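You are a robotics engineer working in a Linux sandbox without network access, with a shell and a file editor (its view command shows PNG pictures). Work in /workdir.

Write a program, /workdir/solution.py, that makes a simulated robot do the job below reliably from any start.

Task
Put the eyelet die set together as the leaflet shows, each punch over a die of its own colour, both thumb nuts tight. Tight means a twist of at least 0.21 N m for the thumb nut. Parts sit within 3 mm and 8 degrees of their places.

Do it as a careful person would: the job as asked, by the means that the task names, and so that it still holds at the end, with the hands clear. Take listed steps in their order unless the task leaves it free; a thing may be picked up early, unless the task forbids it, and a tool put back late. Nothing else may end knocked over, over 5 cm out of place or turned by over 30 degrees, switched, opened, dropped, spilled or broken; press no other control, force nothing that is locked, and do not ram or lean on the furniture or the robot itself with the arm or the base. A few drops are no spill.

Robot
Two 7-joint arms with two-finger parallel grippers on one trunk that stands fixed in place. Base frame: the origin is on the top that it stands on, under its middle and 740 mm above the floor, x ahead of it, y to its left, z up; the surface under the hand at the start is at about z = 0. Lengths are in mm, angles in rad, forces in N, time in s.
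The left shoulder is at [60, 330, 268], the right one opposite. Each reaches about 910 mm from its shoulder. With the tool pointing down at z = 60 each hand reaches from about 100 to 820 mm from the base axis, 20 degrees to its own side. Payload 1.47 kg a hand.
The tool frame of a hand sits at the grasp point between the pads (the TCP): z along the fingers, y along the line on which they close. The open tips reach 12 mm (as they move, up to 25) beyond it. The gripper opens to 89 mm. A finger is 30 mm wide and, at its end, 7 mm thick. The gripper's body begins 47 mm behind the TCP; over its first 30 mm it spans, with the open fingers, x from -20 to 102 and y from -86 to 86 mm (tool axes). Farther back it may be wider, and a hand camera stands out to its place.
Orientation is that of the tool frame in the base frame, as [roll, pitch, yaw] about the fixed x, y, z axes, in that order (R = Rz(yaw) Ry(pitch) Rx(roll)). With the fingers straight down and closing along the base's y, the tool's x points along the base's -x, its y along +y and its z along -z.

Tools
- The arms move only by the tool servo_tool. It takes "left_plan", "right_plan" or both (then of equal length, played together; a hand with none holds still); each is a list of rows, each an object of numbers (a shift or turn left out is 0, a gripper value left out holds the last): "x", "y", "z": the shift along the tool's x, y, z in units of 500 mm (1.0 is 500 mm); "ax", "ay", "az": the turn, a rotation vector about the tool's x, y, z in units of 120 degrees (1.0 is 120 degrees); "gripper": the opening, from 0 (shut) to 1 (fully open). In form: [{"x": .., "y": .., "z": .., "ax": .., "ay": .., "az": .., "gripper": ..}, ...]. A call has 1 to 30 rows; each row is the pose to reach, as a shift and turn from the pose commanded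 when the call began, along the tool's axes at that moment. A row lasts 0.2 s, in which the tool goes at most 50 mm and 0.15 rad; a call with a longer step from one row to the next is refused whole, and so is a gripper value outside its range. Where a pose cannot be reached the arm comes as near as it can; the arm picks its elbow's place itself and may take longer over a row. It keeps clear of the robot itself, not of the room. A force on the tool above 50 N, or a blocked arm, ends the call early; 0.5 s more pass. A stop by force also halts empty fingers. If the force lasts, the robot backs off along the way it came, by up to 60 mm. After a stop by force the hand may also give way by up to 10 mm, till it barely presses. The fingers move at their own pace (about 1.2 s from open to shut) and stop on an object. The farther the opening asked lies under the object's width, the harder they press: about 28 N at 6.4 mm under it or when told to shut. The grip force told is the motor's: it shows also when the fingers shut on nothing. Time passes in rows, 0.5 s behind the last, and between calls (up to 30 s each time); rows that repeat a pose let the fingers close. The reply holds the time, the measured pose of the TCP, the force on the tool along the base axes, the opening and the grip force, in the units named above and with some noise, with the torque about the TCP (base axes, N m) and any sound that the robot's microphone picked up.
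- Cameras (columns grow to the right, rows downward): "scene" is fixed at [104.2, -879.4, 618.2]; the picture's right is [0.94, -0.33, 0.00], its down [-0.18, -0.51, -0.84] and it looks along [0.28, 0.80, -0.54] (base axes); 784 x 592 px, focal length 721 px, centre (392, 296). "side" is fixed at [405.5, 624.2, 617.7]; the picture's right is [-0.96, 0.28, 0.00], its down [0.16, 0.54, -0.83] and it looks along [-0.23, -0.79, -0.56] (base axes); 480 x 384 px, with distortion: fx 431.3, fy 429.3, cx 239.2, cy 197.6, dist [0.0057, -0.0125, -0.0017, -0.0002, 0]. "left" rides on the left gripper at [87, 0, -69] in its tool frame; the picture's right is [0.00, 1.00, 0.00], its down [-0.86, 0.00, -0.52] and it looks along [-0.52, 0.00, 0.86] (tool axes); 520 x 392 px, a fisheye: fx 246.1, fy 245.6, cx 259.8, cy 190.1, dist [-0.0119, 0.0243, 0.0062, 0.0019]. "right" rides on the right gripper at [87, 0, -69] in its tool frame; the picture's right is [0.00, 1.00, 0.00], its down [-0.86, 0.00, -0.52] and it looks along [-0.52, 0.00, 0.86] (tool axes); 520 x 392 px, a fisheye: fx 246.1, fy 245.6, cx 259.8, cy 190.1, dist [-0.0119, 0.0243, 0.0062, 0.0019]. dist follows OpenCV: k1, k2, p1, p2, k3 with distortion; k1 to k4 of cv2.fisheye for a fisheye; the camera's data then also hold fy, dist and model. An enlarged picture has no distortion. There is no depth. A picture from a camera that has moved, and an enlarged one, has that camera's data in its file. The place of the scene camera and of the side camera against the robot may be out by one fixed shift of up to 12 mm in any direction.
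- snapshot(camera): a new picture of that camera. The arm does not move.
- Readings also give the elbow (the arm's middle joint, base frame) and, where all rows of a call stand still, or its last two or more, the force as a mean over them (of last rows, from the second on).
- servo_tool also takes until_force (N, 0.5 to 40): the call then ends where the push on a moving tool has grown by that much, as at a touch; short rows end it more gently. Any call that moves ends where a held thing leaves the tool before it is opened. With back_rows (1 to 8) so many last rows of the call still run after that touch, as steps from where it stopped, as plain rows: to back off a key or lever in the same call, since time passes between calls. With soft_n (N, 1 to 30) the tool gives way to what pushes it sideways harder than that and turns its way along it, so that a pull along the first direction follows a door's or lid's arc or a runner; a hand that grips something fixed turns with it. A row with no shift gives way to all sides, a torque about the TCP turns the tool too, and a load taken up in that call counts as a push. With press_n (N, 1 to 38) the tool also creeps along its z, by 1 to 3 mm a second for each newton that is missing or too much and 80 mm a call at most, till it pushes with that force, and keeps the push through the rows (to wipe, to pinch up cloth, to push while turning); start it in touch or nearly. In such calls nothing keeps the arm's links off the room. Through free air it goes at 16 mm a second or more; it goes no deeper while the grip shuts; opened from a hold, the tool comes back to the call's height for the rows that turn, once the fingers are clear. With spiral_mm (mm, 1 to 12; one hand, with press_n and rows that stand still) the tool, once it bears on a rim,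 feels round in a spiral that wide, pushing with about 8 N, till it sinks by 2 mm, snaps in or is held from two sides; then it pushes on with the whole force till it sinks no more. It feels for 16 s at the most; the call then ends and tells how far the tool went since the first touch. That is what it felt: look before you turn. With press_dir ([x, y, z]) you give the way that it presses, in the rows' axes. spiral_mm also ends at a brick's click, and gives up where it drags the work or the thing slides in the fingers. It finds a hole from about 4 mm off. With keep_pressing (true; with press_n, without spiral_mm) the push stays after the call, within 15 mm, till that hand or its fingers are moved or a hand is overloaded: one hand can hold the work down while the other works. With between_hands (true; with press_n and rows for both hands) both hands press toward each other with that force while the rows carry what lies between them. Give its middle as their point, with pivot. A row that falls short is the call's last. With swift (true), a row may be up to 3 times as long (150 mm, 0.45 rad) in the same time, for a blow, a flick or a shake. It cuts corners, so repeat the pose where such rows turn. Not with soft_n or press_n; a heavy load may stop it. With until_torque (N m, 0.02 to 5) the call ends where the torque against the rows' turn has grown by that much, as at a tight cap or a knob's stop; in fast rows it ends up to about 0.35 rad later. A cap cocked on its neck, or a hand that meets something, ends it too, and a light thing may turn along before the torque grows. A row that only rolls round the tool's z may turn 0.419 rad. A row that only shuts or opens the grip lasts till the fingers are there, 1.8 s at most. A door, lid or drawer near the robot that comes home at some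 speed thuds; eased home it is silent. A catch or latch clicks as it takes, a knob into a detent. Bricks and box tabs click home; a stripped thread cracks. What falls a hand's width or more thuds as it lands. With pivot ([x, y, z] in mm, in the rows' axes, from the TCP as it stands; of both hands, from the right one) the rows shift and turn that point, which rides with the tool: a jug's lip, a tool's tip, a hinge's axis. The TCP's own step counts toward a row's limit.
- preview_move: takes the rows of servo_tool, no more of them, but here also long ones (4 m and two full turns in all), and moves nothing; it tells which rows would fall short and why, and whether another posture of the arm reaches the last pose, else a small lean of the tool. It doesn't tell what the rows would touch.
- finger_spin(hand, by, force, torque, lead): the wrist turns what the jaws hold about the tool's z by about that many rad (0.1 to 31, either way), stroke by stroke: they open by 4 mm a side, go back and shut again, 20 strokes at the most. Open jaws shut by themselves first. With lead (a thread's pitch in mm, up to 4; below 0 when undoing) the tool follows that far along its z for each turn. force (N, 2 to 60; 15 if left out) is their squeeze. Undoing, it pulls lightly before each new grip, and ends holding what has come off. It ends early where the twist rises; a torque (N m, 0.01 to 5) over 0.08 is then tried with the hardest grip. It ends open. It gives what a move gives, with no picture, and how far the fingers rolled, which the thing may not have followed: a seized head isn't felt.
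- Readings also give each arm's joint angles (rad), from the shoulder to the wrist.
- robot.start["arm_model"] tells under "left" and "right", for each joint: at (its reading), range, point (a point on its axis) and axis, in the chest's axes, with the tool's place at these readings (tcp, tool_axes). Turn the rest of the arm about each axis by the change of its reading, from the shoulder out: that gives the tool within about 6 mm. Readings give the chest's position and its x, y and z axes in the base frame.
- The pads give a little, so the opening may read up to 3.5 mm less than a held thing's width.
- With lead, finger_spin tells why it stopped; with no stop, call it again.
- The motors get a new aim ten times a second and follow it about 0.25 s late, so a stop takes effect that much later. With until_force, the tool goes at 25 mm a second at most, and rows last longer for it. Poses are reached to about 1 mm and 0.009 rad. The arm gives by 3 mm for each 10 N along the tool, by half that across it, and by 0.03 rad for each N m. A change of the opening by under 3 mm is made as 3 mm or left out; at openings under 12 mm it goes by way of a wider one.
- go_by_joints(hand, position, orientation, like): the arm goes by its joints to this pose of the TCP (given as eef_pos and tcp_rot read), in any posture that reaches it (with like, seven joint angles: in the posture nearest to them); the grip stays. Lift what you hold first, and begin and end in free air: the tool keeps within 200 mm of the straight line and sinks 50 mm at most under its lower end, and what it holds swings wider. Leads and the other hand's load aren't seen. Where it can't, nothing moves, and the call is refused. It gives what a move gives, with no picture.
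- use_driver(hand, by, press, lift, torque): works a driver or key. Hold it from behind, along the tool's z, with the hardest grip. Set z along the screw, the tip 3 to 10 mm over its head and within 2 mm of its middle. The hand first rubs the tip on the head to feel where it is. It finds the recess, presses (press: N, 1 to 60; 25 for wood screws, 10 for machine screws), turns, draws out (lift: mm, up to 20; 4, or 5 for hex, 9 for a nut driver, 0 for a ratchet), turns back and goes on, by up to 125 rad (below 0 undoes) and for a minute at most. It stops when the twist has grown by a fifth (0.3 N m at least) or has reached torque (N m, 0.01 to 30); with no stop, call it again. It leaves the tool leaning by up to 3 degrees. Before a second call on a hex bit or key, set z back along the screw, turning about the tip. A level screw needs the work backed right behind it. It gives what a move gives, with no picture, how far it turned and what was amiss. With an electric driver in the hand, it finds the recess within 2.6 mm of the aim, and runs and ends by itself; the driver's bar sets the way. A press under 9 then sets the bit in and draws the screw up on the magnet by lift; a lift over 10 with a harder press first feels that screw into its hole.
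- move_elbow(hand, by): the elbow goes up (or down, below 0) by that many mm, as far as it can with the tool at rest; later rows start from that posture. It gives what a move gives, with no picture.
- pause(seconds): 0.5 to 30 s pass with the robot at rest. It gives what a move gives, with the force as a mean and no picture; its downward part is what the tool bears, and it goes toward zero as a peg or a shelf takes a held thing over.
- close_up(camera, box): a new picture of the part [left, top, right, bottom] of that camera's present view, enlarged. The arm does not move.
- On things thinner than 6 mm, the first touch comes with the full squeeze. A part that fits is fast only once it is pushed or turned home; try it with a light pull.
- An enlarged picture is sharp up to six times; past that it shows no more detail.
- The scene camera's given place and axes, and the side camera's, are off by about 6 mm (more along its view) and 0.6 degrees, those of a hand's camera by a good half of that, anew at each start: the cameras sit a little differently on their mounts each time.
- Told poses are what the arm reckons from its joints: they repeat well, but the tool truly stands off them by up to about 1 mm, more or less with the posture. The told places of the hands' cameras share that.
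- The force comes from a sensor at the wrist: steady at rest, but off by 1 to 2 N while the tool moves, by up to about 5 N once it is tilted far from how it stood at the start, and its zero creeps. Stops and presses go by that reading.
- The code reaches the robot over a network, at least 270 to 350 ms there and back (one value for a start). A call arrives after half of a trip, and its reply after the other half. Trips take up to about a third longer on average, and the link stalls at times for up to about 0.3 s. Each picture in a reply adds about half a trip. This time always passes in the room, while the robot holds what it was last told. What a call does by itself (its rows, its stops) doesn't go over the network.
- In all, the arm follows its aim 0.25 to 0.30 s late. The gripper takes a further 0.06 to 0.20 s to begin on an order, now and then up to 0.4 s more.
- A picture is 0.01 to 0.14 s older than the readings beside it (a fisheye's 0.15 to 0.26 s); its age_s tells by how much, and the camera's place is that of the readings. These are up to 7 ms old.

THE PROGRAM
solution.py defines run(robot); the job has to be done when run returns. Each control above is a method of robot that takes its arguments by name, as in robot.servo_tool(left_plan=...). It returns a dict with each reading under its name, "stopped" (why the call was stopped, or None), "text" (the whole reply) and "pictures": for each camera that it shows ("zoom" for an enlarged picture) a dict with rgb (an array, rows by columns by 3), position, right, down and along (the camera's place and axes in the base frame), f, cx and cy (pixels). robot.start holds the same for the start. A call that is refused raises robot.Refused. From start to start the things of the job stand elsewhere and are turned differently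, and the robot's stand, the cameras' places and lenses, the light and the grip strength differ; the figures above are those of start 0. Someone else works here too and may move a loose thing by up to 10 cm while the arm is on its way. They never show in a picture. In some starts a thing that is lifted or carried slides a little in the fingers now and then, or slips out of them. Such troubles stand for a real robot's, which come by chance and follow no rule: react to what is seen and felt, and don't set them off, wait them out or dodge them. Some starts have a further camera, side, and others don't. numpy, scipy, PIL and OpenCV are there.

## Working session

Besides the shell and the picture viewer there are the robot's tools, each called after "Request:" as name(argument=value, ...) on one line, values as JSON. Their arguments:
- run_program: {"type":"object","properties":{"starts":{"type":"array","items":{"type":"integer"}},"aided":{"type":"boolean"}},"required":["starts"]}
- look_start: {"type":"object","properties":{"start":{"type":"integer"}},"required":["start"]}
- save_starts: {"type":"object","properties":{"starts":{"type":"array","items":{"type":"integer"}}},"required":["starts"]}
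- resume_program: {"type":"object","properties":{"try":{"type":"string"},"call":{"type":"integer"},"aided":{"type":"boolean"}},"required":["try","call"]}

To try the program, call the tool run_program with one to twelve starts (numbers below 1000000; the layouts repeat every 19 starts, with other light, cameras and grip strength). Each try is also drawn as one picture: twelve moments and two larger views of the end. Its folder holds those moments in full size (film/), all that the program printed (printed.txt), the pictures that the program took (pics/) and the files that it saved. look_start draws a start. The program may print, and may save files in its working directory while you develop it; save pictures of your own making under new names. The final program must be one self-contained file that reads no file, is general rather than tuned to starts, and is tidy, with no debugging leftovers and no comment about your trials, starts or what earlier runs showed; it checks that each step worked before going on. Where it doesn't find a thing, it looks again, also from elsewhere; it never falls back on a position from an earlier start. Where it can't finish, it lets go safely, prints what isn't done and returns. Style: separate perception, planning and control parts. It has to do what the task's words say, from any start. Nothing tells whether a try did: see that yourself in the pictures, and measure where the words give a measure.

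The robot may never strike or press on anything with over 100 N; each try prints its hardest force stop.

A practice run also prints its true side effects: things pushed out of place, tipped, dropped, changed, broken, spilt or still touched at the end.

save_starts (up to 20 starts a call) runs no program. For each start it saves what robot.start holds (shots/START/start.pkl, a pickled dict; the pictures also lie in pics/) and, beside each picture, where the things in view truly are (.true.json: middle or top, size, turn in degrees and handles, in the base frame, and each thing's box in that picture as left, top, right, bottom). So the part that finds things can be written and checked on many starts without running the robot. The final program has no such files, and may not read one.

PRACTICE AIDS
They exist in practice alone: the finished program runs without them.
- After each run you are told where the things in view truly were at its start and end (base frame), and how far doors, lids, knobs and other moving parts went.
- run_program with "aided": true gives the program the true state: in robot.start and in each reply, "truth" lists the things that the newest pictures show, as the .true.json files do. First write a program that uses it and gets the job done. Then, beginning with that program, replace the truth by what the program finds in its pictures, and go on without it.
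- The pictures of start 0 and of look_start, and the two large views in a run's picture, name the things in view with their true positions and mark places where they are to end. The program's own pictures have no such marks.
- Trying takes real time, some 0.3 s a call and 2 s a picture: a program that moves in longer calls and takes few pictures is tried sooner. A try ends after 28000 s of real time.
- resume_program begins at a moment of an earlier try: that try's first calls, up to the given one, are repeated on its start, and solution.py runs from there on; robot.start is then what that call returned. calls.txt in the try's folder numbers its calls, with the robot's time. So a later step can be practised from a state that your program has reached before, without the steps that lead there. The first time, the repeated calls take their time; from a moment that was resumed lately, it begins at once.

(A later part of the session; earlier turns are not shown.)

```bash
cd /workdir; cat src/60_job.py src/34_bench.py
```

```text
# ======================================================================================
# The job
# ======================================================================================

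class Job:
    """The leaflet's steps in their order, each tried again after a setback."""

    ATTEMPTS, SURVEYS, ARM_CHANGE = 10, 5, 6.0
    SURVEY_ROWS, SURVEY_COLUMNS = (490, 300, 110), {"left": (410, 280, 150),
                                                    "right": (20, -110, -240, -370, -500)}

    def __init__(self, robot):
        self.worker = Worker(robot)
        self.bench, self.surveys, self.tight = self.worker.bench, 0, set()

    def persist(self, action, *arguments):
        """Repeat an action until it reports that it is done."""
        for _ in range(self.ATTEMPTS):
            try:
                self.worker.recover()
                if action(*arguments):
                    return True
            except (Setback, self.worker.arm.robot.Refused) as setback:
                print(f"Trying again: {setback}")
        return False

    def survey(self):
        """Look over the whole bench with both hands; later surveys add views from elsewhere."""
        worker, bench, views = self.worker, self.bench, []
        if self.surveys == self.SURVEYS:
            return False
        self.surveys += 1
        for arm in worker.arms[::-1]:
            worker.use(arm)
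            targets = [(x, y) for row, x in enumerate(self.SURVEY_ROWS)
                       for y in self.SURVEY_COLUMNS[arm.side][::(-1) ** row]]
            own = worker.sweep(targets, 1 if self.surveys == 1 else 2)
            arm.camera.balance(own)
            views += own
        if not bench.find_die_set(views, bench.AREA):
            raise Setback("the die shoe is not to be seen")
        for arm in worker.arms:
            if not any(self.calibrate(arm) for _ in range(3)):
                raise Setback(f"the {arm.side} camera could not be calibrated")
        bench.take_stock(views)
        return True

    def calibrate(self, arm):
        """Find out, once, how the arm's camera sits on its mount; returns whether it is known."""
        if not arm.camera.is_calibrated:
            self.worker.use(arm)
            views = self.worker.look(self.bench.shoe[:3, 3] + 30 * Z, 300, 122, 5, varied=True)
            found = calibrate(arm.camera, self.bench.die_set, views) if len(views) > 2 else None
            if found and found.match > 0.45:
                arm.camera.is_calibrated, self.bench.shoe = True, found.pose
        return arm.camera.is_calibrated

    def choose(self, parts, seat, arms):
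        """The part, the arm and the move that get the seat filled best, or None."""
        for stops in range(3):
            options = [(part, arm, plan_move(arm, self.worker.arms, part, seat, self.bench, stops))
                       for part in parts for arm in arms]
            costs = [move.cost + self.ARM_CHANGE * (arm is not self.worker.arm) if move else np.inf
                     for _, arm, move in options]
            if min(costs) < np.inf:
                return options[np.argmin(costs)]
        return None

    def fill(self, seat):
        """Bring a part one move nearer to the seat; returns whether it is in."""
        worker, bench = self.worker, self.bench
        parts = bench.candidates(seat)
        if not parts:
            self.survey()
            return False
        nearest = min(worker.arms, key=lambda arm: norm(arm.kinematics.shoulder - parts[0].centre))
        expected, arm, _ = self.choose(parts, seat, worker.arms) or (parts[0], nearest, None)
        worker.use(arm)
        views = worker.look_closely(expected.centre, max(85, seat.shape.reach + 25), 3)
        part = bench.inspect(expected, views)
        if part is None:
            if is_convincing(expected):
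                worker.disturbed.append(expected.centre)
            raise Setback(f"there is no {seat.shape.name} where one was expected")
        choice = self.choose([part], seat, [arm])
        if choice is None:
            raise Setback(f"the {seat.shape.name} cannot be gripped where it lies")
        move = choice[-1]
        worker.pick(part, move)
        if move.rest is not None:
            worker.put_down(move.rest)
            return False
        worker.set_in(seat)
        worker.check_seat(seat)
        return True

    def tighten(self, seat):
        """Tighten the nut that has been started at the seat, and see that it has gone down."""
        worker, bench = self.worker, self.bench
        down = replace(seat, place=(*seat.place[:2], TIGHT_NUT_HEIGHT))
        place, solids = bench.shoe @ down.pose, bench.obstacles()
        strokes = {arm: min(plan_stroke(arm, TURNING_GRIP, place, solids)[1], 3.0)
                   + 0.1 * (arm is worker.arm) for arm in worker.arms}
        worker.use(max(strokes, key=strokes.get))
        worker.tighten(down)
        bench.filled = tuple(down if other == seat else other for other in bench.filled)
        self.tight.add(seat)
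        return True

    def work(self):
        if not self.persist(self.survey):
            return
        for step in STEPS:
            for seat in step * 2:
                if seat not in self.bench.filled:
                    self.persist(self.fill, seat)
            if any(seat not in self.bench.filled for seat in step):
                return
        first, second = STEPS[-1]
        for seat in (first, second, first):
            self.persist(self.tighten, seat)

    def leave(self):
        for arm in self.worker.arms:
            self.worker.park(arm)
        return True

    def report(self):
        for seat in SEATS:
            if seat not in self.bench.filled and seat not in self.tight:
                print(f"Not done: the {seat.shape.name} at {seat.place[0]} mm is not in place.")
            elif seat.shape is NUT and seat not in self.tight:
                print(f"Not done: the thumb nut at {seat.place[0]} mm is not tight.")
        if len(self.tight) == len(STEPS[-1]):
            print("The die set is together and both nuts are tight.")


def run(robot):
    job = Job(robot)
    try:
        job.work()
    finally:
        job.worker.disturbed.clear()
        job.persist(job.leave)
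        job.report()
def is_convincing(part):
    return part.match > (0.38 if part.shape.is_round else 0.3) and part.evidence > 45


def coarse_clues(views):
    return [Clues(view, 3, screens=TRUNK) for view in views]


class Bench:
    """What is known of the things on the bench, and of how far the die set has got."""

    AREA = ((20, 640), (-660, 480))

    def __init__(self):
        self.leaflets, self.boards, self.parts = [], [], []
        self.shoe, self.filled = None, ()

    @property
    def die_set(self):
        return Thing(assembled(self.filled), self.shoe)

    @property
    def standing(self):
        """All that is larger than a round part."""
        plates = [part for part in self.parts if not part.shape.is_round]
        return self.leaflets + self.boards + [self.die_set] * (self.shoe is not None) + plates

    @property
    def border(self):
        """The y at which the things of the job next door begin."""
        heels = [board.centre[1] + 95 for board in self.boards if board.shape is HEEL_BOARD]
        return min(heels, default=self.AREA[1][1])

    def obstacles(self, without=None):
        """All that the arm has to keep clear of."""
        things = self.standing + [part for part in self.parts
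                                  if part.shape.is_round and part.evidence > 35]
        solids = solids_of(thing for thing in things
                           if thing is not without and thing.shape is not LEAFLET)
        solids += [replace(solid, half=solid.half + [3, 10, 3])
                   for solid in solids_of(self.leaflets)] or [BACKDROP]
        next_door = box((150, 900), (self.border, 1200), (0, 100))
        return [TABLE, WALL, *TRUNK, *SHOULDERS, next_door] + solids

    def candidates(self, seat):
        """The likeliest parts for the seat; any that have ended up on the shoe come first."""
        parts = sorted((part for part in self.parts if part.shape is seat.shape),
                       key=lambda part: -part.evidence)
        needed = sum(other.shape is seat.shape and other not in self.filled for other in SEATS)
        sure = [part for part in parts[:needed] if is_convincing(part)]
        on_shoe = [part for part in sure
                   if self.die_set.solids[0].distance(part.centre * [1, 1, 0]) < 1]
        return on_shoe or sure or parts[:1]

    def forget(self, part):
        self.parts = [other for other in self.parts if other is not part]

    def find_die_set(self, views, area):
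        """Look for the die set in the area; returns whether it is there."""
        found = find_large(assembled(self.filled), coarse_clues(views), area, [])
        if found:
            self.shoe = found.pose
        return found is not None

    def take_stock(self, views):
        """Find everything anew in a survey of the whole bench."""
        all_clues = coarse_clues(views)
        self.leaflets, self.boards, self.parts = find_leaflets(all_clues), [], []
        for shape in (TOOL_BOARD, HEEL_BOARD, *self.missing_plates(), RACK):
            self.add_large(shape, all_clues, self.AREA)
        self.update_round_parts(views, self.AREA, 1.0)

    def missing_plates(self):
        known = [item.shape for item in self.parts + list(self.filled)]
        return [shape for shape in PLATES if shape not in known]

    def add_large(self, shape, all_clues, area):
        found = find_large(shape, all_clues, area, self.standing)
        if found:
            (self.parts if shape in PLATES else self.boards).append(found)

    def update(self, views, point, half_width, tolerance):
        """Find anew what lies around the point."""
        area = square_around(point, half_width)
        for thing in self.standing:
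            if thing.shape is not LEAFLET and near_solids(thing.solids, point, half_width):
                self.follow(thing, views)
        for shape in self.missing_plates():
            self.add_large(shape, coarse_clues(views), area)
        self.update_round_parts(views, area, tolerance)

    def follow(self, thing, views):
        """Correct the pose of a large thing, even if it has been moved."""
        others = [other for other in self.standing if other.shape is not thing.shape]
        freedom = LOOSE_PLATE if thing.shape in PLATES else FLAT
        fit = refine(thing, views, freedom / 2, solids_of(others), COARSE_TO_FINE[1:-1])
        if fit.match < 0.3 and fit.evidence < -60:
            area = square_around(thing.centre, 130)
            fit = find_large(thing.shape, coarse_clues(views), area, others)
        if fit is None:
            self.forget(thing)
        elif fit.match > 0.3 and thing.shape is assembled(self.filled):
            self.shoe = fit.pose
        elif fit.match > 0.3:
            thing.pose, thing.match, thing.evidence = fit.pose, fit.match, fit.evidence

    def update_round_parts(self, views, area, tolerance):
        area = area[0], (area[1][0], min(area[1][1], max(self.border, area[1][0] + 10)))
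        before = [part for part in self.parts
                  if part.shape.is_round and lies_within(part.centre, area)]
        seated = [Thing(seat.shape, self.shoe @ seat.pose) for seat in self.filled
                  if seat.shape.is_round]
        found = find_round_parts(views, area, self.standing, solids_of(seated), before, tolerance)
        self.parts = [part for part in self.parts if part not in before]
        others = solids_of(part for part in self.parts if part.shape.is_round)
        self.parts += [part for part in found
                       if lies_within(part.centre, area) and not sinks_into(part, others)]

    def inspect(self, part, views):
        """The part as close views of it show it, or None if it is not there."""
        expected = part.centre
        self.update(views, expected, 50, 0.5)
        rivals = [other for other in self.parts
                  if other.shape is part.shape and norm(other.centre - expected) < 30]
        self.parts = [other for other in self.parts if other not in rivals or is_convincing(other)]
        found = min(filter(is_convincing, rivals), default=None,
                    key=lambda other: norm(other.centre - expected))
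        if found and not found.shape.is_round:
            others = solids_of(other for other in self.standing if other is not found)
            found.pose = slide_and_flip(found, views, LOOSE_PLATE, others, (-9, 0, 9)).pose
        return found


def calibrate(camera, die_set, views):
    """Find how the camera sits on its mount from varied views of the die set; returns its fit."""
    camera.mount[:] = np.eye(4)
    reaches = np.repeat(COARSE_TO_FINE, [1, 2, 2, 1, 1, 1, 1, 2])
    return refine(die_set, views, 1.25 * FLAT, TRUNK, reaches, mount=camera.mount)


def fit_die_set(die_set, views, occluders):
    """The die set as it appears from where the hand is, with the arm's own small errors."""
    guesses = [die_set.pose @ shift(x, y) for x, y in ((0, 0), (5, 5), (5, -5), (-5, 5), (-5, -5))]
    return best_fit(refine(Thing(die_set.shape, guess), views, NEARLY_FLAT, TRUNK + occluders,
                           COARSE_TO_FINE) for guess in guesses)


def fingers_at(tool, gap):
    return [solid.moved(tool) for solid in finger_solids(gap)]


def fit_in_hand(part, view, occluders, just_gripped):
    """The part between the pads, which keep it from moving in any way but along them.

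    When just gripped it is still at its known height; later on it can only have slid up or down.
    """
    tool = view.tool
    in_plane = unit(Z - tool[:3, 1] * tool[2, 1])
    pivot = frame_along(in_plane, np.cross(tool[:3, 1], in_plane), part.centre)
    across, upward = (2.5, 0.5) if just_gripped else (0.6, 1.5)
    freedom = [across, 0.4, upward, 0.015, 0.12, 0.015]
    slides = [(x, 0) for x in (0, -4, 4)] if just_gripped else [(0, z) for z in (0, -4, -8, 4)]
    fits = []
    for (x, z), angle in itertools.product(slides, (0, -0.2, 0.2) if part.shape.is_round else [0]):
        guess = pivot @ shift(x, 0, z) @ turn(Y, angle) @ inverse(pivot) @ part.pose
        fit = refine(Thing(part.shape, guess), [view], freedom, occluders,
                     (2, 1.5, 1, 0.7, 0.5, 0.35, 0.3), pivot)
        fits.append(replace(fit, evidence=fit.evidence - 4 * bool(x or z or angle)))
    return best_fit(fits)


def fit_at_seat(die_set, seat, views):
    """The part on its way down to its seat, and how far it is from there.

    The distance counts a tilt by what it means for the part's ends.
    """
    place = die_set.pose @ seat.pose
    heights = np.arange(0, min(seat.depth, 60) + 1, 3.0)
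    freedom = [0.6, 0.6, 2, 0.04, 0.04, 0.01]
    fits = [refine(Thing(seat.shape, place @ shift(z=height)), views, freedom, die_set.solids,
                   (1.5, 1, 0.7, 0.5)) for height in heights]
    fits[0].evidence += 5 + 0.1 * abs(fits[0].evidence)
    best = best_fit(fits)
    error = inverse(place) @ best.pose
    return best, norm(apply(error, seat.shape.middle) - seat.shape.middle) + 10 * norm(error[:2, 2])
```

```bash
cd /workdir; cat src/40_kinematics.py src/41_routes.py src/42_grasps.py
```

```text
# ======================================================================================
# Planning
# ======================================================================================

class Kinematics:
    """One arm's chain.  Its third joint is kept at zero, which holds the elbow up."""

    WRIST_LENGTH = 247.0
    LIMIT_MARGIN = np.array([0.1, 0.1, 0.1, 0.01, 0.1, 0.1, 0.1])

    def __init__(self, start, side):
        model = start["arm_model"][side]
        chest = pose(np.transpose(start["chest axes"]), start["chest position"])
        self.rest, self.limits = np.array(model["at"]), np.array(model["range"])
        self.points = apply(chest, model["point"])
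        self.axes = unit(rotate(chest, model["axis"]))
        self.tool = chest @ pose(np.transpose(model["tool_axes"]), model["tcp"])
        self.shoulder = self.points[0]

    def chain(self, joints):
        """The tool's poses and the joints' points and axes for rows of joint angles."""
        frames, points, axes = pose(position=np.zeros((len(joints), 3))), [], []
        for point, axis, angles in zip(self.points, self.axes, (joints - self.rest).T):
            points.append(frames[:, :3, :3] @ point + frames[:, :3, 3])
            axes.append(frames[:, :3, :3] @ axis)
            frames = frames @ shift(*point) @ turn(axis, angles) @ shift(*-point)
        return frames @ self.tool, np.stack(points, 1), np.stack(axes, 1)

    def solve(self, targets):
        """Joint angles for a stack of tool poses, and whether each pose is well within reach."""
        wrist = targets[:, :3, 3] - self.WRIST_LENGTH * targets[:, :3, 2] - self.shoulder
        joints = np.tile([0.0, -0.2, 0.0, 2.1, 0.0, 1.2, 0.0], (len(targets), 1))
        joints[:, 0] = np.arctan2(wrist[:, 1], wrist[:, 0]) * self.axes[0, 2]
        tools, _, axes = self.chain(joints)
        roll = (inverse(tools) @ targets)[:, :2, :2]
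        angle = np.arctan2(roll[:, 1, 0] - roll[:, 0, 1], roll[:, 0, 0] + roll[:, 1, 1])
        joints[:, 6] = angle * dot(axes[:, 6], tools[:, :3, 2])
        for _ in range(16):
            tools, points, axes = self.chain(joints)
            error = np.hstack([(targets - tools)[:, :3, 3] / 300,
                               rotation_vector(targets @ inverse(tools))])
            if np.abs(error).max() < 1e-4:
                break
            levers = np.cross(axes, tools[:, None, :3, 3] - points) / 300
            jacobian = np.concatenate([levers, axes], 2)
            jacobian[:, 2] = 0
            gram = np.swapaxes(jacobian, 1, 2) @ jacobian + 1e-3 * np.eye(6)
            step = (jacobian @ np.linalg.solve(gram, error[..., None]))[..., 0]
            joints += step / np.maximum(1, np.abs(step).max(1, keepdims=True) / 0.5)
        joints[:, 6] = (joints[:, 6] + np.pi) % (2 * np.pi) - np.pi
        low, high = self.limits[:, 0] + self.LIMIT_MARGIN, self.limits[:, 1] - self.LIMIT_MARGIN
        inside = ((joints > low) & (joints < high)).all(1) & (np.abs(joints[:, 0]) < 2.2)
        regular = (joints[:, 3] > 0.6) & (np.abs(joints[:, 4]) < 1.7) & (joints[:, 5] > 0.25)
        return joints, (norm(error) < 2e-3) & inside & regular
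class Body:
    """Spheres that move as one, bundled so that far bundles can be skipped."""

    def __init__(self, spheres):
        self.spheres = spheres
        labels = np.unique(np.round(spheres[:, :3] / 50), axis=0, return_inverse=True)[1].ravel()
        groups = [spheres[labels == label] for label in range(labels.max() + 1)]
        self.bundles = np.stack([np.resize(group[first:first + 12], (12, 4))
                                 for group in groups for first in range(0, len(group), 12)])
        self.centres = self.bundles[..., :3].mean(1)
        spread = norm(self.bundles[..., :3] - self.centres[:, None])
        self.extents = (spread + self.bundles[..., 3]).max(1)

    def clearance(self, frames, solids, enough):
        """The free distance to the solids in each of the frames, counted up to what is enough."""
        centres = apply(frames, self.centres)
        least = np.full(len(frames), float(enough))
        for solid in solids:
            near = solid.distance(centres) - self.extents < least[:, None]
            frame, bundle = np.nonzero(near & (least[:, None] > 0))
            if len(frame):
                spheres = self.bundles[bundle]
                gaps = solid.distance(apply(frames[frame], spheres[..., :3])) - spheres[..., 3]
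                np.minimum.at(least, frame, gaps.min(1))
        return least

    def lifted(self, frame, height=TRAVEL_HEIGHT):
        """The frame raised until the lowest point is at the height."""
        lowest = np.min(apply(frame, self.spheres[:, :3])[:, 2] - self.spheres[:, 3])
        return shift(z=max(0.0, height - lowest)) @ frame


@functools.lru_cache(maxsize=None)
def hand_body(gap):
    return Body(hand_spheres(gap))


def between(start, end, step, step_angle):
    """Poses on the straight way from start to end, without the start."""
    change = inverse(start) @ end
    twist = np.r_[change[:3, 3], rotation_vector(change)]
    count = int(max(norm(twist[:3]) / step, norm(twist[3:]) / step_angle)) + 1
    return [start @ from_twist(twist * (index + 1) / count) for index in range(count)]


def forearm_clearance(arm, joints, solids):
    """The joints' limits keep the forearm off the arm's own base, so that is left out."""
    solids = [solid for solid in solids
              if norm(solid.frame[:2, 3] - arm.kinematics.shoulder[:2]) > 10]
    _, points, _ = arm.kinematics.chain(joints)
    spheres = np.concatenate([np.linspace(points[:, 3], points[:, 4], 6, axis=1)[:, 1:],
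                              points[:, 6:] + 0.5 * (points[:, 4:5] - points[:, 6:])], 1)
    return np.min([solid.distance(spheres).min(1) for solid in solids], 0) - 50


def effort(joints, other):
    """About how many seconds it takes to go from one posture to another."""
    return norm((joints - other) * [2.0, 1.5, 0.0, 1.5, 1.0, 1.0, 1.0])


def postures(arm, tools, solids):
    """Joint angles for the tool poses, and a cost for each, counted like seconds.

    The cost is infinite out of reach.  It is high where the arm is folded up, stretched out or
    rolled to its end, and near poses that have led to trouble.
    """
    if not len(tools):
        return np.zeros((0, 7)), np.zeros(0)
    joints, reached = arm.kinematics.solve(tools)
    folded = np.maximum(-0.9 - joints[:, 1], 0) + np.maximum(joints[:, 3] - 2.9, 0)
    stretched = np.maximum(1.0 - joints[:, 3], 0)
    costs = 10 * (folded + stretched) + 5 * np.maximum(np.abs(joints[:, 6]) - 2.2, 0)
    for troubled in arm.troubles:
        costs += 12 * ~differ(troubled, tools, 25, 0.35)
    return joints, np.where(reached & (forearm_clearance(arm, joints, solids) > 8), costs, np.inf)


@dataclass
class Route:
    postures: np.ndarray
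    tools: np.ndarray
    clearance: float


def detours(start, goal, body):
    """Lists of stops between two poses: none, higher up, and by the middle of the bench."""
    yield []
    for height in (170, 240):
        yield [body.lifted(start, height), body.lifted(goal, height)]
    for x, facing in itertools.product((330, 260, 400), (goal, start)):
        hub = frame_along(-Z, facing[:3, 0], (x, 0.25 * (start[1, 3] + goal[1, 3]), 270))
        yield [hub]
        yield [body.lifted(start, 200), hub, body.lifted(goal, 200)]
        yield [shift(x=80) @ start, hub, shift(x=80) @ goal]


def plan_route(arm, goal, body, solids, margin=12.0):
    """A clear way through joint space to the goal, high above the loose parts, or None."""
    solids = solids + [HEADROOM]
    least = min(margin, body.clearance(np.stack([arm.pose, goal]), solids, 60).min() - 2)
    for stops in detours(arm.pose, goal, body):
        joints, reached = arm.kinematics.solve(np.stack(stops + [goal]))
        corners = np.vstack([arm.joints, joints[reached]])
        if not reached[-1]:
            return None
        steps = np.vstack([np.linspace(a, b, int(np.abs(b - a).max() / 0.03) + 2)[1:]
                           for a, b in zip(corners, corners[1:])])
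        tools = arm.kinematics.chain(steps)[0]
        free = body.clearance(tools, solids, 60).min()
        if free > least and forearm_clearance(arm, steps, solids).min() > -5:
            tools[-1] = goal
            return Route(corners[1:], tools, free)
    return None


def camera_poses(target, distance, tilts):
    """Tool poses that show the target above the fingers, and the directions they look from."""
    sights = np.vstack([direction(tilt, circle_angles(8 if tilt else 1)) for tilt in tilts])
    sights = np.repeat(sights, 16, axis=0)
    rolls = direction(np.pi / 2, np.resize(circle_angles(16), len(sights)))
    eyes = frame_along(-sights, rolls, target + distance * sights)
    return eyes @ inverse(shift(*CAMERA[:3, 3]) @ turn(Y, -0.245)), sights


def out_of_sight(target, tools, solids):
    """For each tool pose: whether something stands between its camera and the target."""
    screens = [solid for solid in solids if not solid.floor and solid.distance(target) > 12]
    return hidden(screens, target, (tools @ CAMERA)[:, :3, 3], 8.0)


def plan_looks(arm, target, distance, count, solids, body, varied=False):
    """Tool poses for pictures of the target from well separated directions, in a handy order.

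    Varied pictures also differ in the turn of the hand.
    """
    tools, sights = camera_poses(target, distance, (0.0, 0.24, 0.48, 0.7))
    usable = body.clearance(tools, solids + [HEADROOM], 25) > 18
    usable &= ~out_of_sight(target, tools, solids)
    tools, sights = tools[usable], sights[usable]
    joints, costs = postures(arm, tools, solids)
    slant = np.arccos(sights[:, 2])
    costs += 6 * slant if count == 1 else 8 * np.maximum(slant - 0.5, 0)
    chosen, posture = [], arm.joints
    while len(chosen) < count and np.isfinite(costs).any():
        best = np.argmin(costs + effort(joints, posture))
        chosen.append(tools[best])
        posture = joints[best]
        costs[sights @ sights[best] > np.cos(0.44)] = np.inf
        if varied:
            costs[np.abs(joints[:, 6] - posture[6]) < 0.9] = np.inf
    return chosen
@dataclass(eq=False)
class Grip:
    """A part's pose in the tool frame, the width between the pads, and a cost for weakness."""

    shape: Shape
    held: np.ndarray
    width: float
    cost: float = 0.0
    fits_seat: bool = True

    def load(self):
        skin = apply(self.held, self.shape.skin)
        return Body(np.c_[skin, np.zeros(len(skin))])

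    def body(self):
        return Body(np.vstack([hand_spheres(self.width), self.load.spheres]))


def held_across(shape, anchor, depth, x=0.0, lean=0.0):
    """The part's pose in the hand with a height of its axis so deep behind the finger tips."""
    place = shift(x, 0, tip_reach(shape.grip_width) - depth)
    return place @ turn(Y, np.radians(lean)) @ turn(X, np.pi) @ shift(z=-anchor)


TURNING_GRIP = Grip(NUT, held_across(NUT, 3.0, 0.0), NUT.grip_width)


def side_grips(shape):
    """Grips across the part, with its axis leaning in the plane of the pads."""
    low, high = shape.grip_span
    tip = tip_reach(shape.grip_width)
    contact = np.outer(np.arange(low + 0.25, high, 0.5), Z)
    anchors = {(low + high) / 2, max((low + high) / 2, high - 8)}
    leans = [0, 15, 30, 40, 50, 60, 75, 90, 105, 120, 135] if shape.is_round else [0]
    leans = sorted({sign * lean for lean in leans for sign in (-1, 1)})
    offsets, depths = np.arange(-3, 4) * 3.5, (2, 3.3, 5, 8, 12)
    for anchor, lean, x, depth in itertools.product(sorted(anchors), leans, offsets, depths):
        held = held_across(shape, anchor, depth, x, lean)
        points = apply(held, contact)
        inside = np.minimum(PAD_HALF_WIDTH - 1 - np.abs(points[:, 0]), tip - points[:, 2])
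        hold = 0.5 * ramp(inside, 1, 4).sum()
        if hold > 4.4:
            weakness = max(0.0, 1 - hold / min(high - low - 2.5, 18))
            cost = 10 * weakness + 0.15 * abs(x) + 0.06 * abs(lean) + 0.05 * depth
            yield Grip(shape, held, shape.grip_width, cost, shape is not NUT or lean == 0)


def end_grips(shape):
    """Grips on the two faces of a round part's thickest piece, for parts in a tight spot."""
    low, high = shape.grip_span
    radii = shape.profile[:, 0]
    neck = radii[radii < radii.max()].max(initial=0)
    depth = -(neck + 1.3) if neck else 3.0
    if radii.max() + depth > 2.5:
        for angle, x in itertools.product((-np.pi / 2, np.pi / 2), (0, -5, 5, -10, 10)):
            held = (shift(x, 0, tip_reach(high - low) - depth) @ turn(X, angle)
                    @ shift(z=-(low + high) / 2))
            yield Grip(shape, held, high - low, 20 + 0.3 * abs(x), False)


@functools.lru_cache(maxsize=None)
def grips_for(shape):
    """All the ways to hold a part, the best first."""
    grips = list(side_grips(shape))
    if shape.is_round:
        grips += end_grips(shape)
    elif shape is HOLDER:
        grips += [replace(grip, held=grip.held @ turn(Z, np.pi)) for grip in grips]
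    return sorted(grips, key=lambda grip: grip.cost)


def alike_poses(shape, frame):
    """The poses in which the part cannot be told from itself in this one."""
    if not shape.is_round:
        return frame @ turn(Z, circle_angles(1 if shape is HOLDER else 2))
    axis = frame[:3, 2]
    toward = Z if abs(axis[2]) < 0.995 else frame[:3, 0]
    frames = frame_along(axis, toward, frame[:3, 3]) @ turn(Z, circle_angles(24))
    if shape.has_equal_ends:
        return np.vstack([frames, frames @ shift(z=shape.height) @ turn(X, np.pi)])
    return frames


@dataclass
class Goals:
    """Poses in which a part may be let go, with the height it then falls and a cost for that."""

    places: np.ndarray
    drops: np.ndarray
    costs: np.ndarray

    @classmethod
    def above(cls, places, drops):
        lifted = np.vstack([shift(z=drop) @ places for drop in drops])
        return cls(lifted, np.repeat(drops, len(places)),
                   np.repeat(1.5 * np.arange(len(drops)), len(places)))


@dataclass
class Visit:
    """The hand at a low pose with its fingers open by the gap, and its way to travel height."""

    way: list
    gap: float
    drop: float
    cost: float

    @property
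    def tool(self):
        return self.way[0]

    @property
    def hover(self):
        return self.way[-1]


def ways_up(tool, body, may_slant):
    """Ways from a low pose to travel height: straight up, or first back along the fingers."""
    yield [tool, body.lifted(tool)]
    for back in (60, 130) if may_slant else ():
        free = shift(z=15) @ tool
        out = free @ shift(z=-back)
        yield [tool, free, out, body.lifted(out)]


def way_is_clear(arm, way, grip, gap, solids, least):
    """Whether the open hand, and the part in the closed one, can go along the way."""
    tools = np.stack([tool for a, b in zip(way, way[1:]) for tool in between(a, b, 9.0, 1.0)])
    return (hand_body(gap).clearance(tools, solids, least).min() >= least
            and grip.load.clearance(tools[1:], MAST[1:], 2).min() >= 2
            and np.isfinite(postures(arm, np.stack(way[1:]), solids)[1]).all())


def best_visit(arm, grip, goals, solids, part=None):
    """The best way to let the part go at one of the goals, or to take it if it is handed in."""
    tools = goals.places @ inverse(grip.held)
    index = np.flatnonzero(tools[:, 2, 2] < -0.3)
    index = index[hand_body(grip.width).clearance(tools[index], [TABLE], 1.2) >= 1.2]
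    if not len(index):
        return None
    around = near_solids(solids, tools[0, :3, 3], 340)
    index = index[hand_body(grip.width).clearance(tools[index], around, 1.2) >= 1.2]
    least, openings = (2.5, ((14, 0), (8, 1))) if part else (1.5, ((7, 0),))
    options = []
    for opening, surcharge in openings:
        hand, own = hand_body(grip.width + opening), part.solids if part else []
        free = index[hand.clearance(tools[index], around + own, 1.2) >= 1.2]
        room = hand.clearance(shift(z=4) @ tools[free], around, 5.2)
        options += [(i, grip.width + opening, goals.costs[i] + surcharge + 1.5 * (5.2 - clear))
                    for i, clear in zip(free, room) if clear >= least]
    if not options:
        return None
    index, gaps, costs = map(np.array, zip(*options))
    joints, strain = postures(arm, tools[index], solids)
    costs += strain + 0.3 * effort(joints, arm.joints) + 2 * np.arccos(-tools[index, 2, 2].clip(-1))
    costs += 5 * out_of_sight(apply(goals.places[0], grip.shape.middle), tools[index], around)
    for k in np.argsort(costs)[:min(8, np.isfinite(costs).sum())]:
        for way in ways_up(tools[index[k]], grip.body, part is not None):
            if way_is_clear(arm, way, grip, gaps[k], solids, least):
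                return Visit(way, gaps[k], goals.drops[index[k]], costs[k] + 2 * (len(way) - 2))
    return None


@dataclass
class Transfer:
    """How a part is gripped and taken, and where it is put down if it does not go to its seat."""

    grip: Grip
    pick: Visit
    cost: float
    rest: np.ndarray = None


def plan_transfer(arm, part, grips, goals, solids, choices=8):
    """The best of the first few grips that can both take the part and let it go at a goal."""
    picks, transfers = Goals.above(alike_poses(part.shape, part.pose), [0.0]), []
    for grip in grips:
        if (goals.places @ inverse(grip.held))[:, 2, 2].min() > -0.3:
            continue
        pick = best_visit(arm, grip, picks, solids, part)
        place = pick and best_visit(arm, grip, goals, solids)
        if place:
            transfers.append(Transfer(grip, pick, grip.cost + pick.cost + place.cost))
        if len(transfers) == choices:
            break
    return min(transfers, key=lambda transfer: transfer.cost, default=None)


def plan_stroke(arm, grip, place, solids):
    """For a nut: its pose at the start of the longest clear clockwise turn, and that angle."""
    places = alike_poses(NUT, place)[:24][::-1]
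    tools = places @ inverse(grip.held)
    joints, costs = postures(arm, tools, solids)
    clear = hand_body(grip.width + 12).clearance(shift(z=4) @ tools, solids, 5) >= 5
    clear &= np.isfinite(costs) & (np.abs(joints[:, 6]) < 2.5)
    goes_on = clear & np.roll(clear, -1) & (np.abs(np.roll(joints[:, 6], -1) - joints[:, 6]) < 1)
    lengths = [np.argmin(np.roll(goes_on, -first)) for first in range(len(places))]
    return places[np.argmax(lengths)], max(lengths) // 2 * np.pi / 6


def seat_goals(seat, shoe):
    return Goals.above(alike_poses(seat.shape, shoe @ seat.pose), seat.drops)


def rest_goals(shape, rest):
    return Goals.above(alike_poses(shape, rest), (0.8, 2.5, 4.0))


def stances(shape):
    """How the part may be left on the table, each with tool poses that it may need there."""
    if not shape.is_round:
        tool = inverse(grips_for(shape)[0].held)
        return [(stance, [stance @ tool]) for stance in turn(Z, circle_angles(8))]
    anchor = np.mean(shape.grip_span)
    leaning = inverse(np.stack([held_across(shape, anchor, 3, -7, 33),
                                held_across(shape, anchor, 3, 5, -55)]))
    upright = [(np.eye(4), np.vstack([way @ leaning for way in turn(Z, circle_angles(8))]))]
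    if shape in (COLLAR, NUT):
        return upright
    on_side = Relief([]).settle(Thing(shape, turn(Y, np.pi / 2) @ shift(*-shape.middle)))
    lying = [(stance, stance @ turn(Z, [0, np.pi]) @ leaning)
             for stance in turn(Z, circle_angles(8)) @ on_side]
    return lying if shape in PUNCHES else upright + lying


def resting_poses(shape, arms, solids):
    """For each stance, the part's pose at a handy place with room for it and for the hand."""
    spots = pose(position=grid(np.arange(150, 501, 16), np.arange(-320, 321, 16), [0]))
    around = [solid for solid in solids if solid is not TABLE]
    footprint = Body(np.c_[shape.skin, np.zeros(len(shape.skin))])
    scores, poses = [], []
    for stance, tools in stances(shape):
        room = footprint.clearance(spots @ stance, around, 40)
        index = np.repeat(np.flatnonzero(room > 6), len(tools))
        if not len(index):
            continue
        tools = spots[index] @ np.resize(tools, (len(index), 4, 4))
        merit = room[index] + 4 * hand_body(shape.grip_width + 14).clearance(tools, around, 12)
        merit -= 0.04 * norm(spots[index, :3, 3] - [320, 0, 0])
        best = np.argsort(-merit)[:200]
        strain = np.minimum([postures(arm, tools[best], solids)[1] for arm in arms], 50)
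        merit = merit[best] - strain.min(0) - 0.1 * strain.max(0)
        scores.append(merit.max() + 100 * (stance[2, 2] > 0.9))
        poses.append(spots[index[best[merit.argmax()]]] @ stance)
    return [poses[index] for index in np.argsort(scores)[::-1]]


def plan_move(arm, arms, part, seat, bench, stops):
    """The arm's next transfer of a part that gets to its seat with so many stops at most.

    From a stop on the table, any of the arms may take the part on.
    """
    shape, solids = part.shape, bench.obstacles(without=part)
    seating = [grip for grip in grips_for(shape) if grip.fits_seat]
    rests = resting_poses(shape, arms, solids) if stops else []

    @functools.cache
    def leads_on(index, stops):
        return any(onward(other, Thing(shape, rests[index]), fewer, 1)
                   for fewer in range(stops + 1) for other in arms)

    def onward(mover, thing, stops, choices):
        if stops == 0:
            goals = seat_goals(seat, bench.shoe)
            return plan_transfer(mover, thing, seating, goals, solids, choices)
        for index, rest in enumerate(rests):
            if leads_on(index, stops - 1):
                goals = rest_goals(shape, rest)
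                first = plan_transfer(mover, thing, grips_for(shape), goals, solids, choices)
                if first:
                    return replace(first, rest=rest)
        return None

    return onward(arm, part, stops, 8)


def plan_lay_down(arm, rest, solids):
    """Where and how to leave the part in the hand: in this pose if it can be, else as it comes."""
    grip = arm.grip
    rests = resting_poses(grip.shape, [arm], solids)
    for place in [rest] * (rest is not None) + rests:
        visit = best_visit(arm, grip, rest_goals(grip.shape, place), solids)
        if visit:
            return place, visit
    spot = rests[0][:3, 3] if rests else arm.pose[:3, 3]
    sunk = shift(*(spot - 500 * Z - apply(arm.pose @ grip.held, grip.shape.middle))) @ arm.pose
    tool = grip.body.lifted(sunk, 1.0)
    return tool @ grip.held, Visit([tool, grip.body.lifted(tool)], grip.width + 7, 0.0, 0.0)


def tool_over(place, height, tool, grip):
    """The tool pose, nearest to this one, that has the held part square above the place."""
    heading = (inverse(place) @ tool @ grip.held)[:2, 0]
    spin = np.arctan2(heading[1], heading[0])
    if not grip.shape.is_round:
        spin = np.round(spin / np.pi) * np.pi
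    return place @ shift(z=height) @ turn(Z, spin) @ inverse(grip.held)
```

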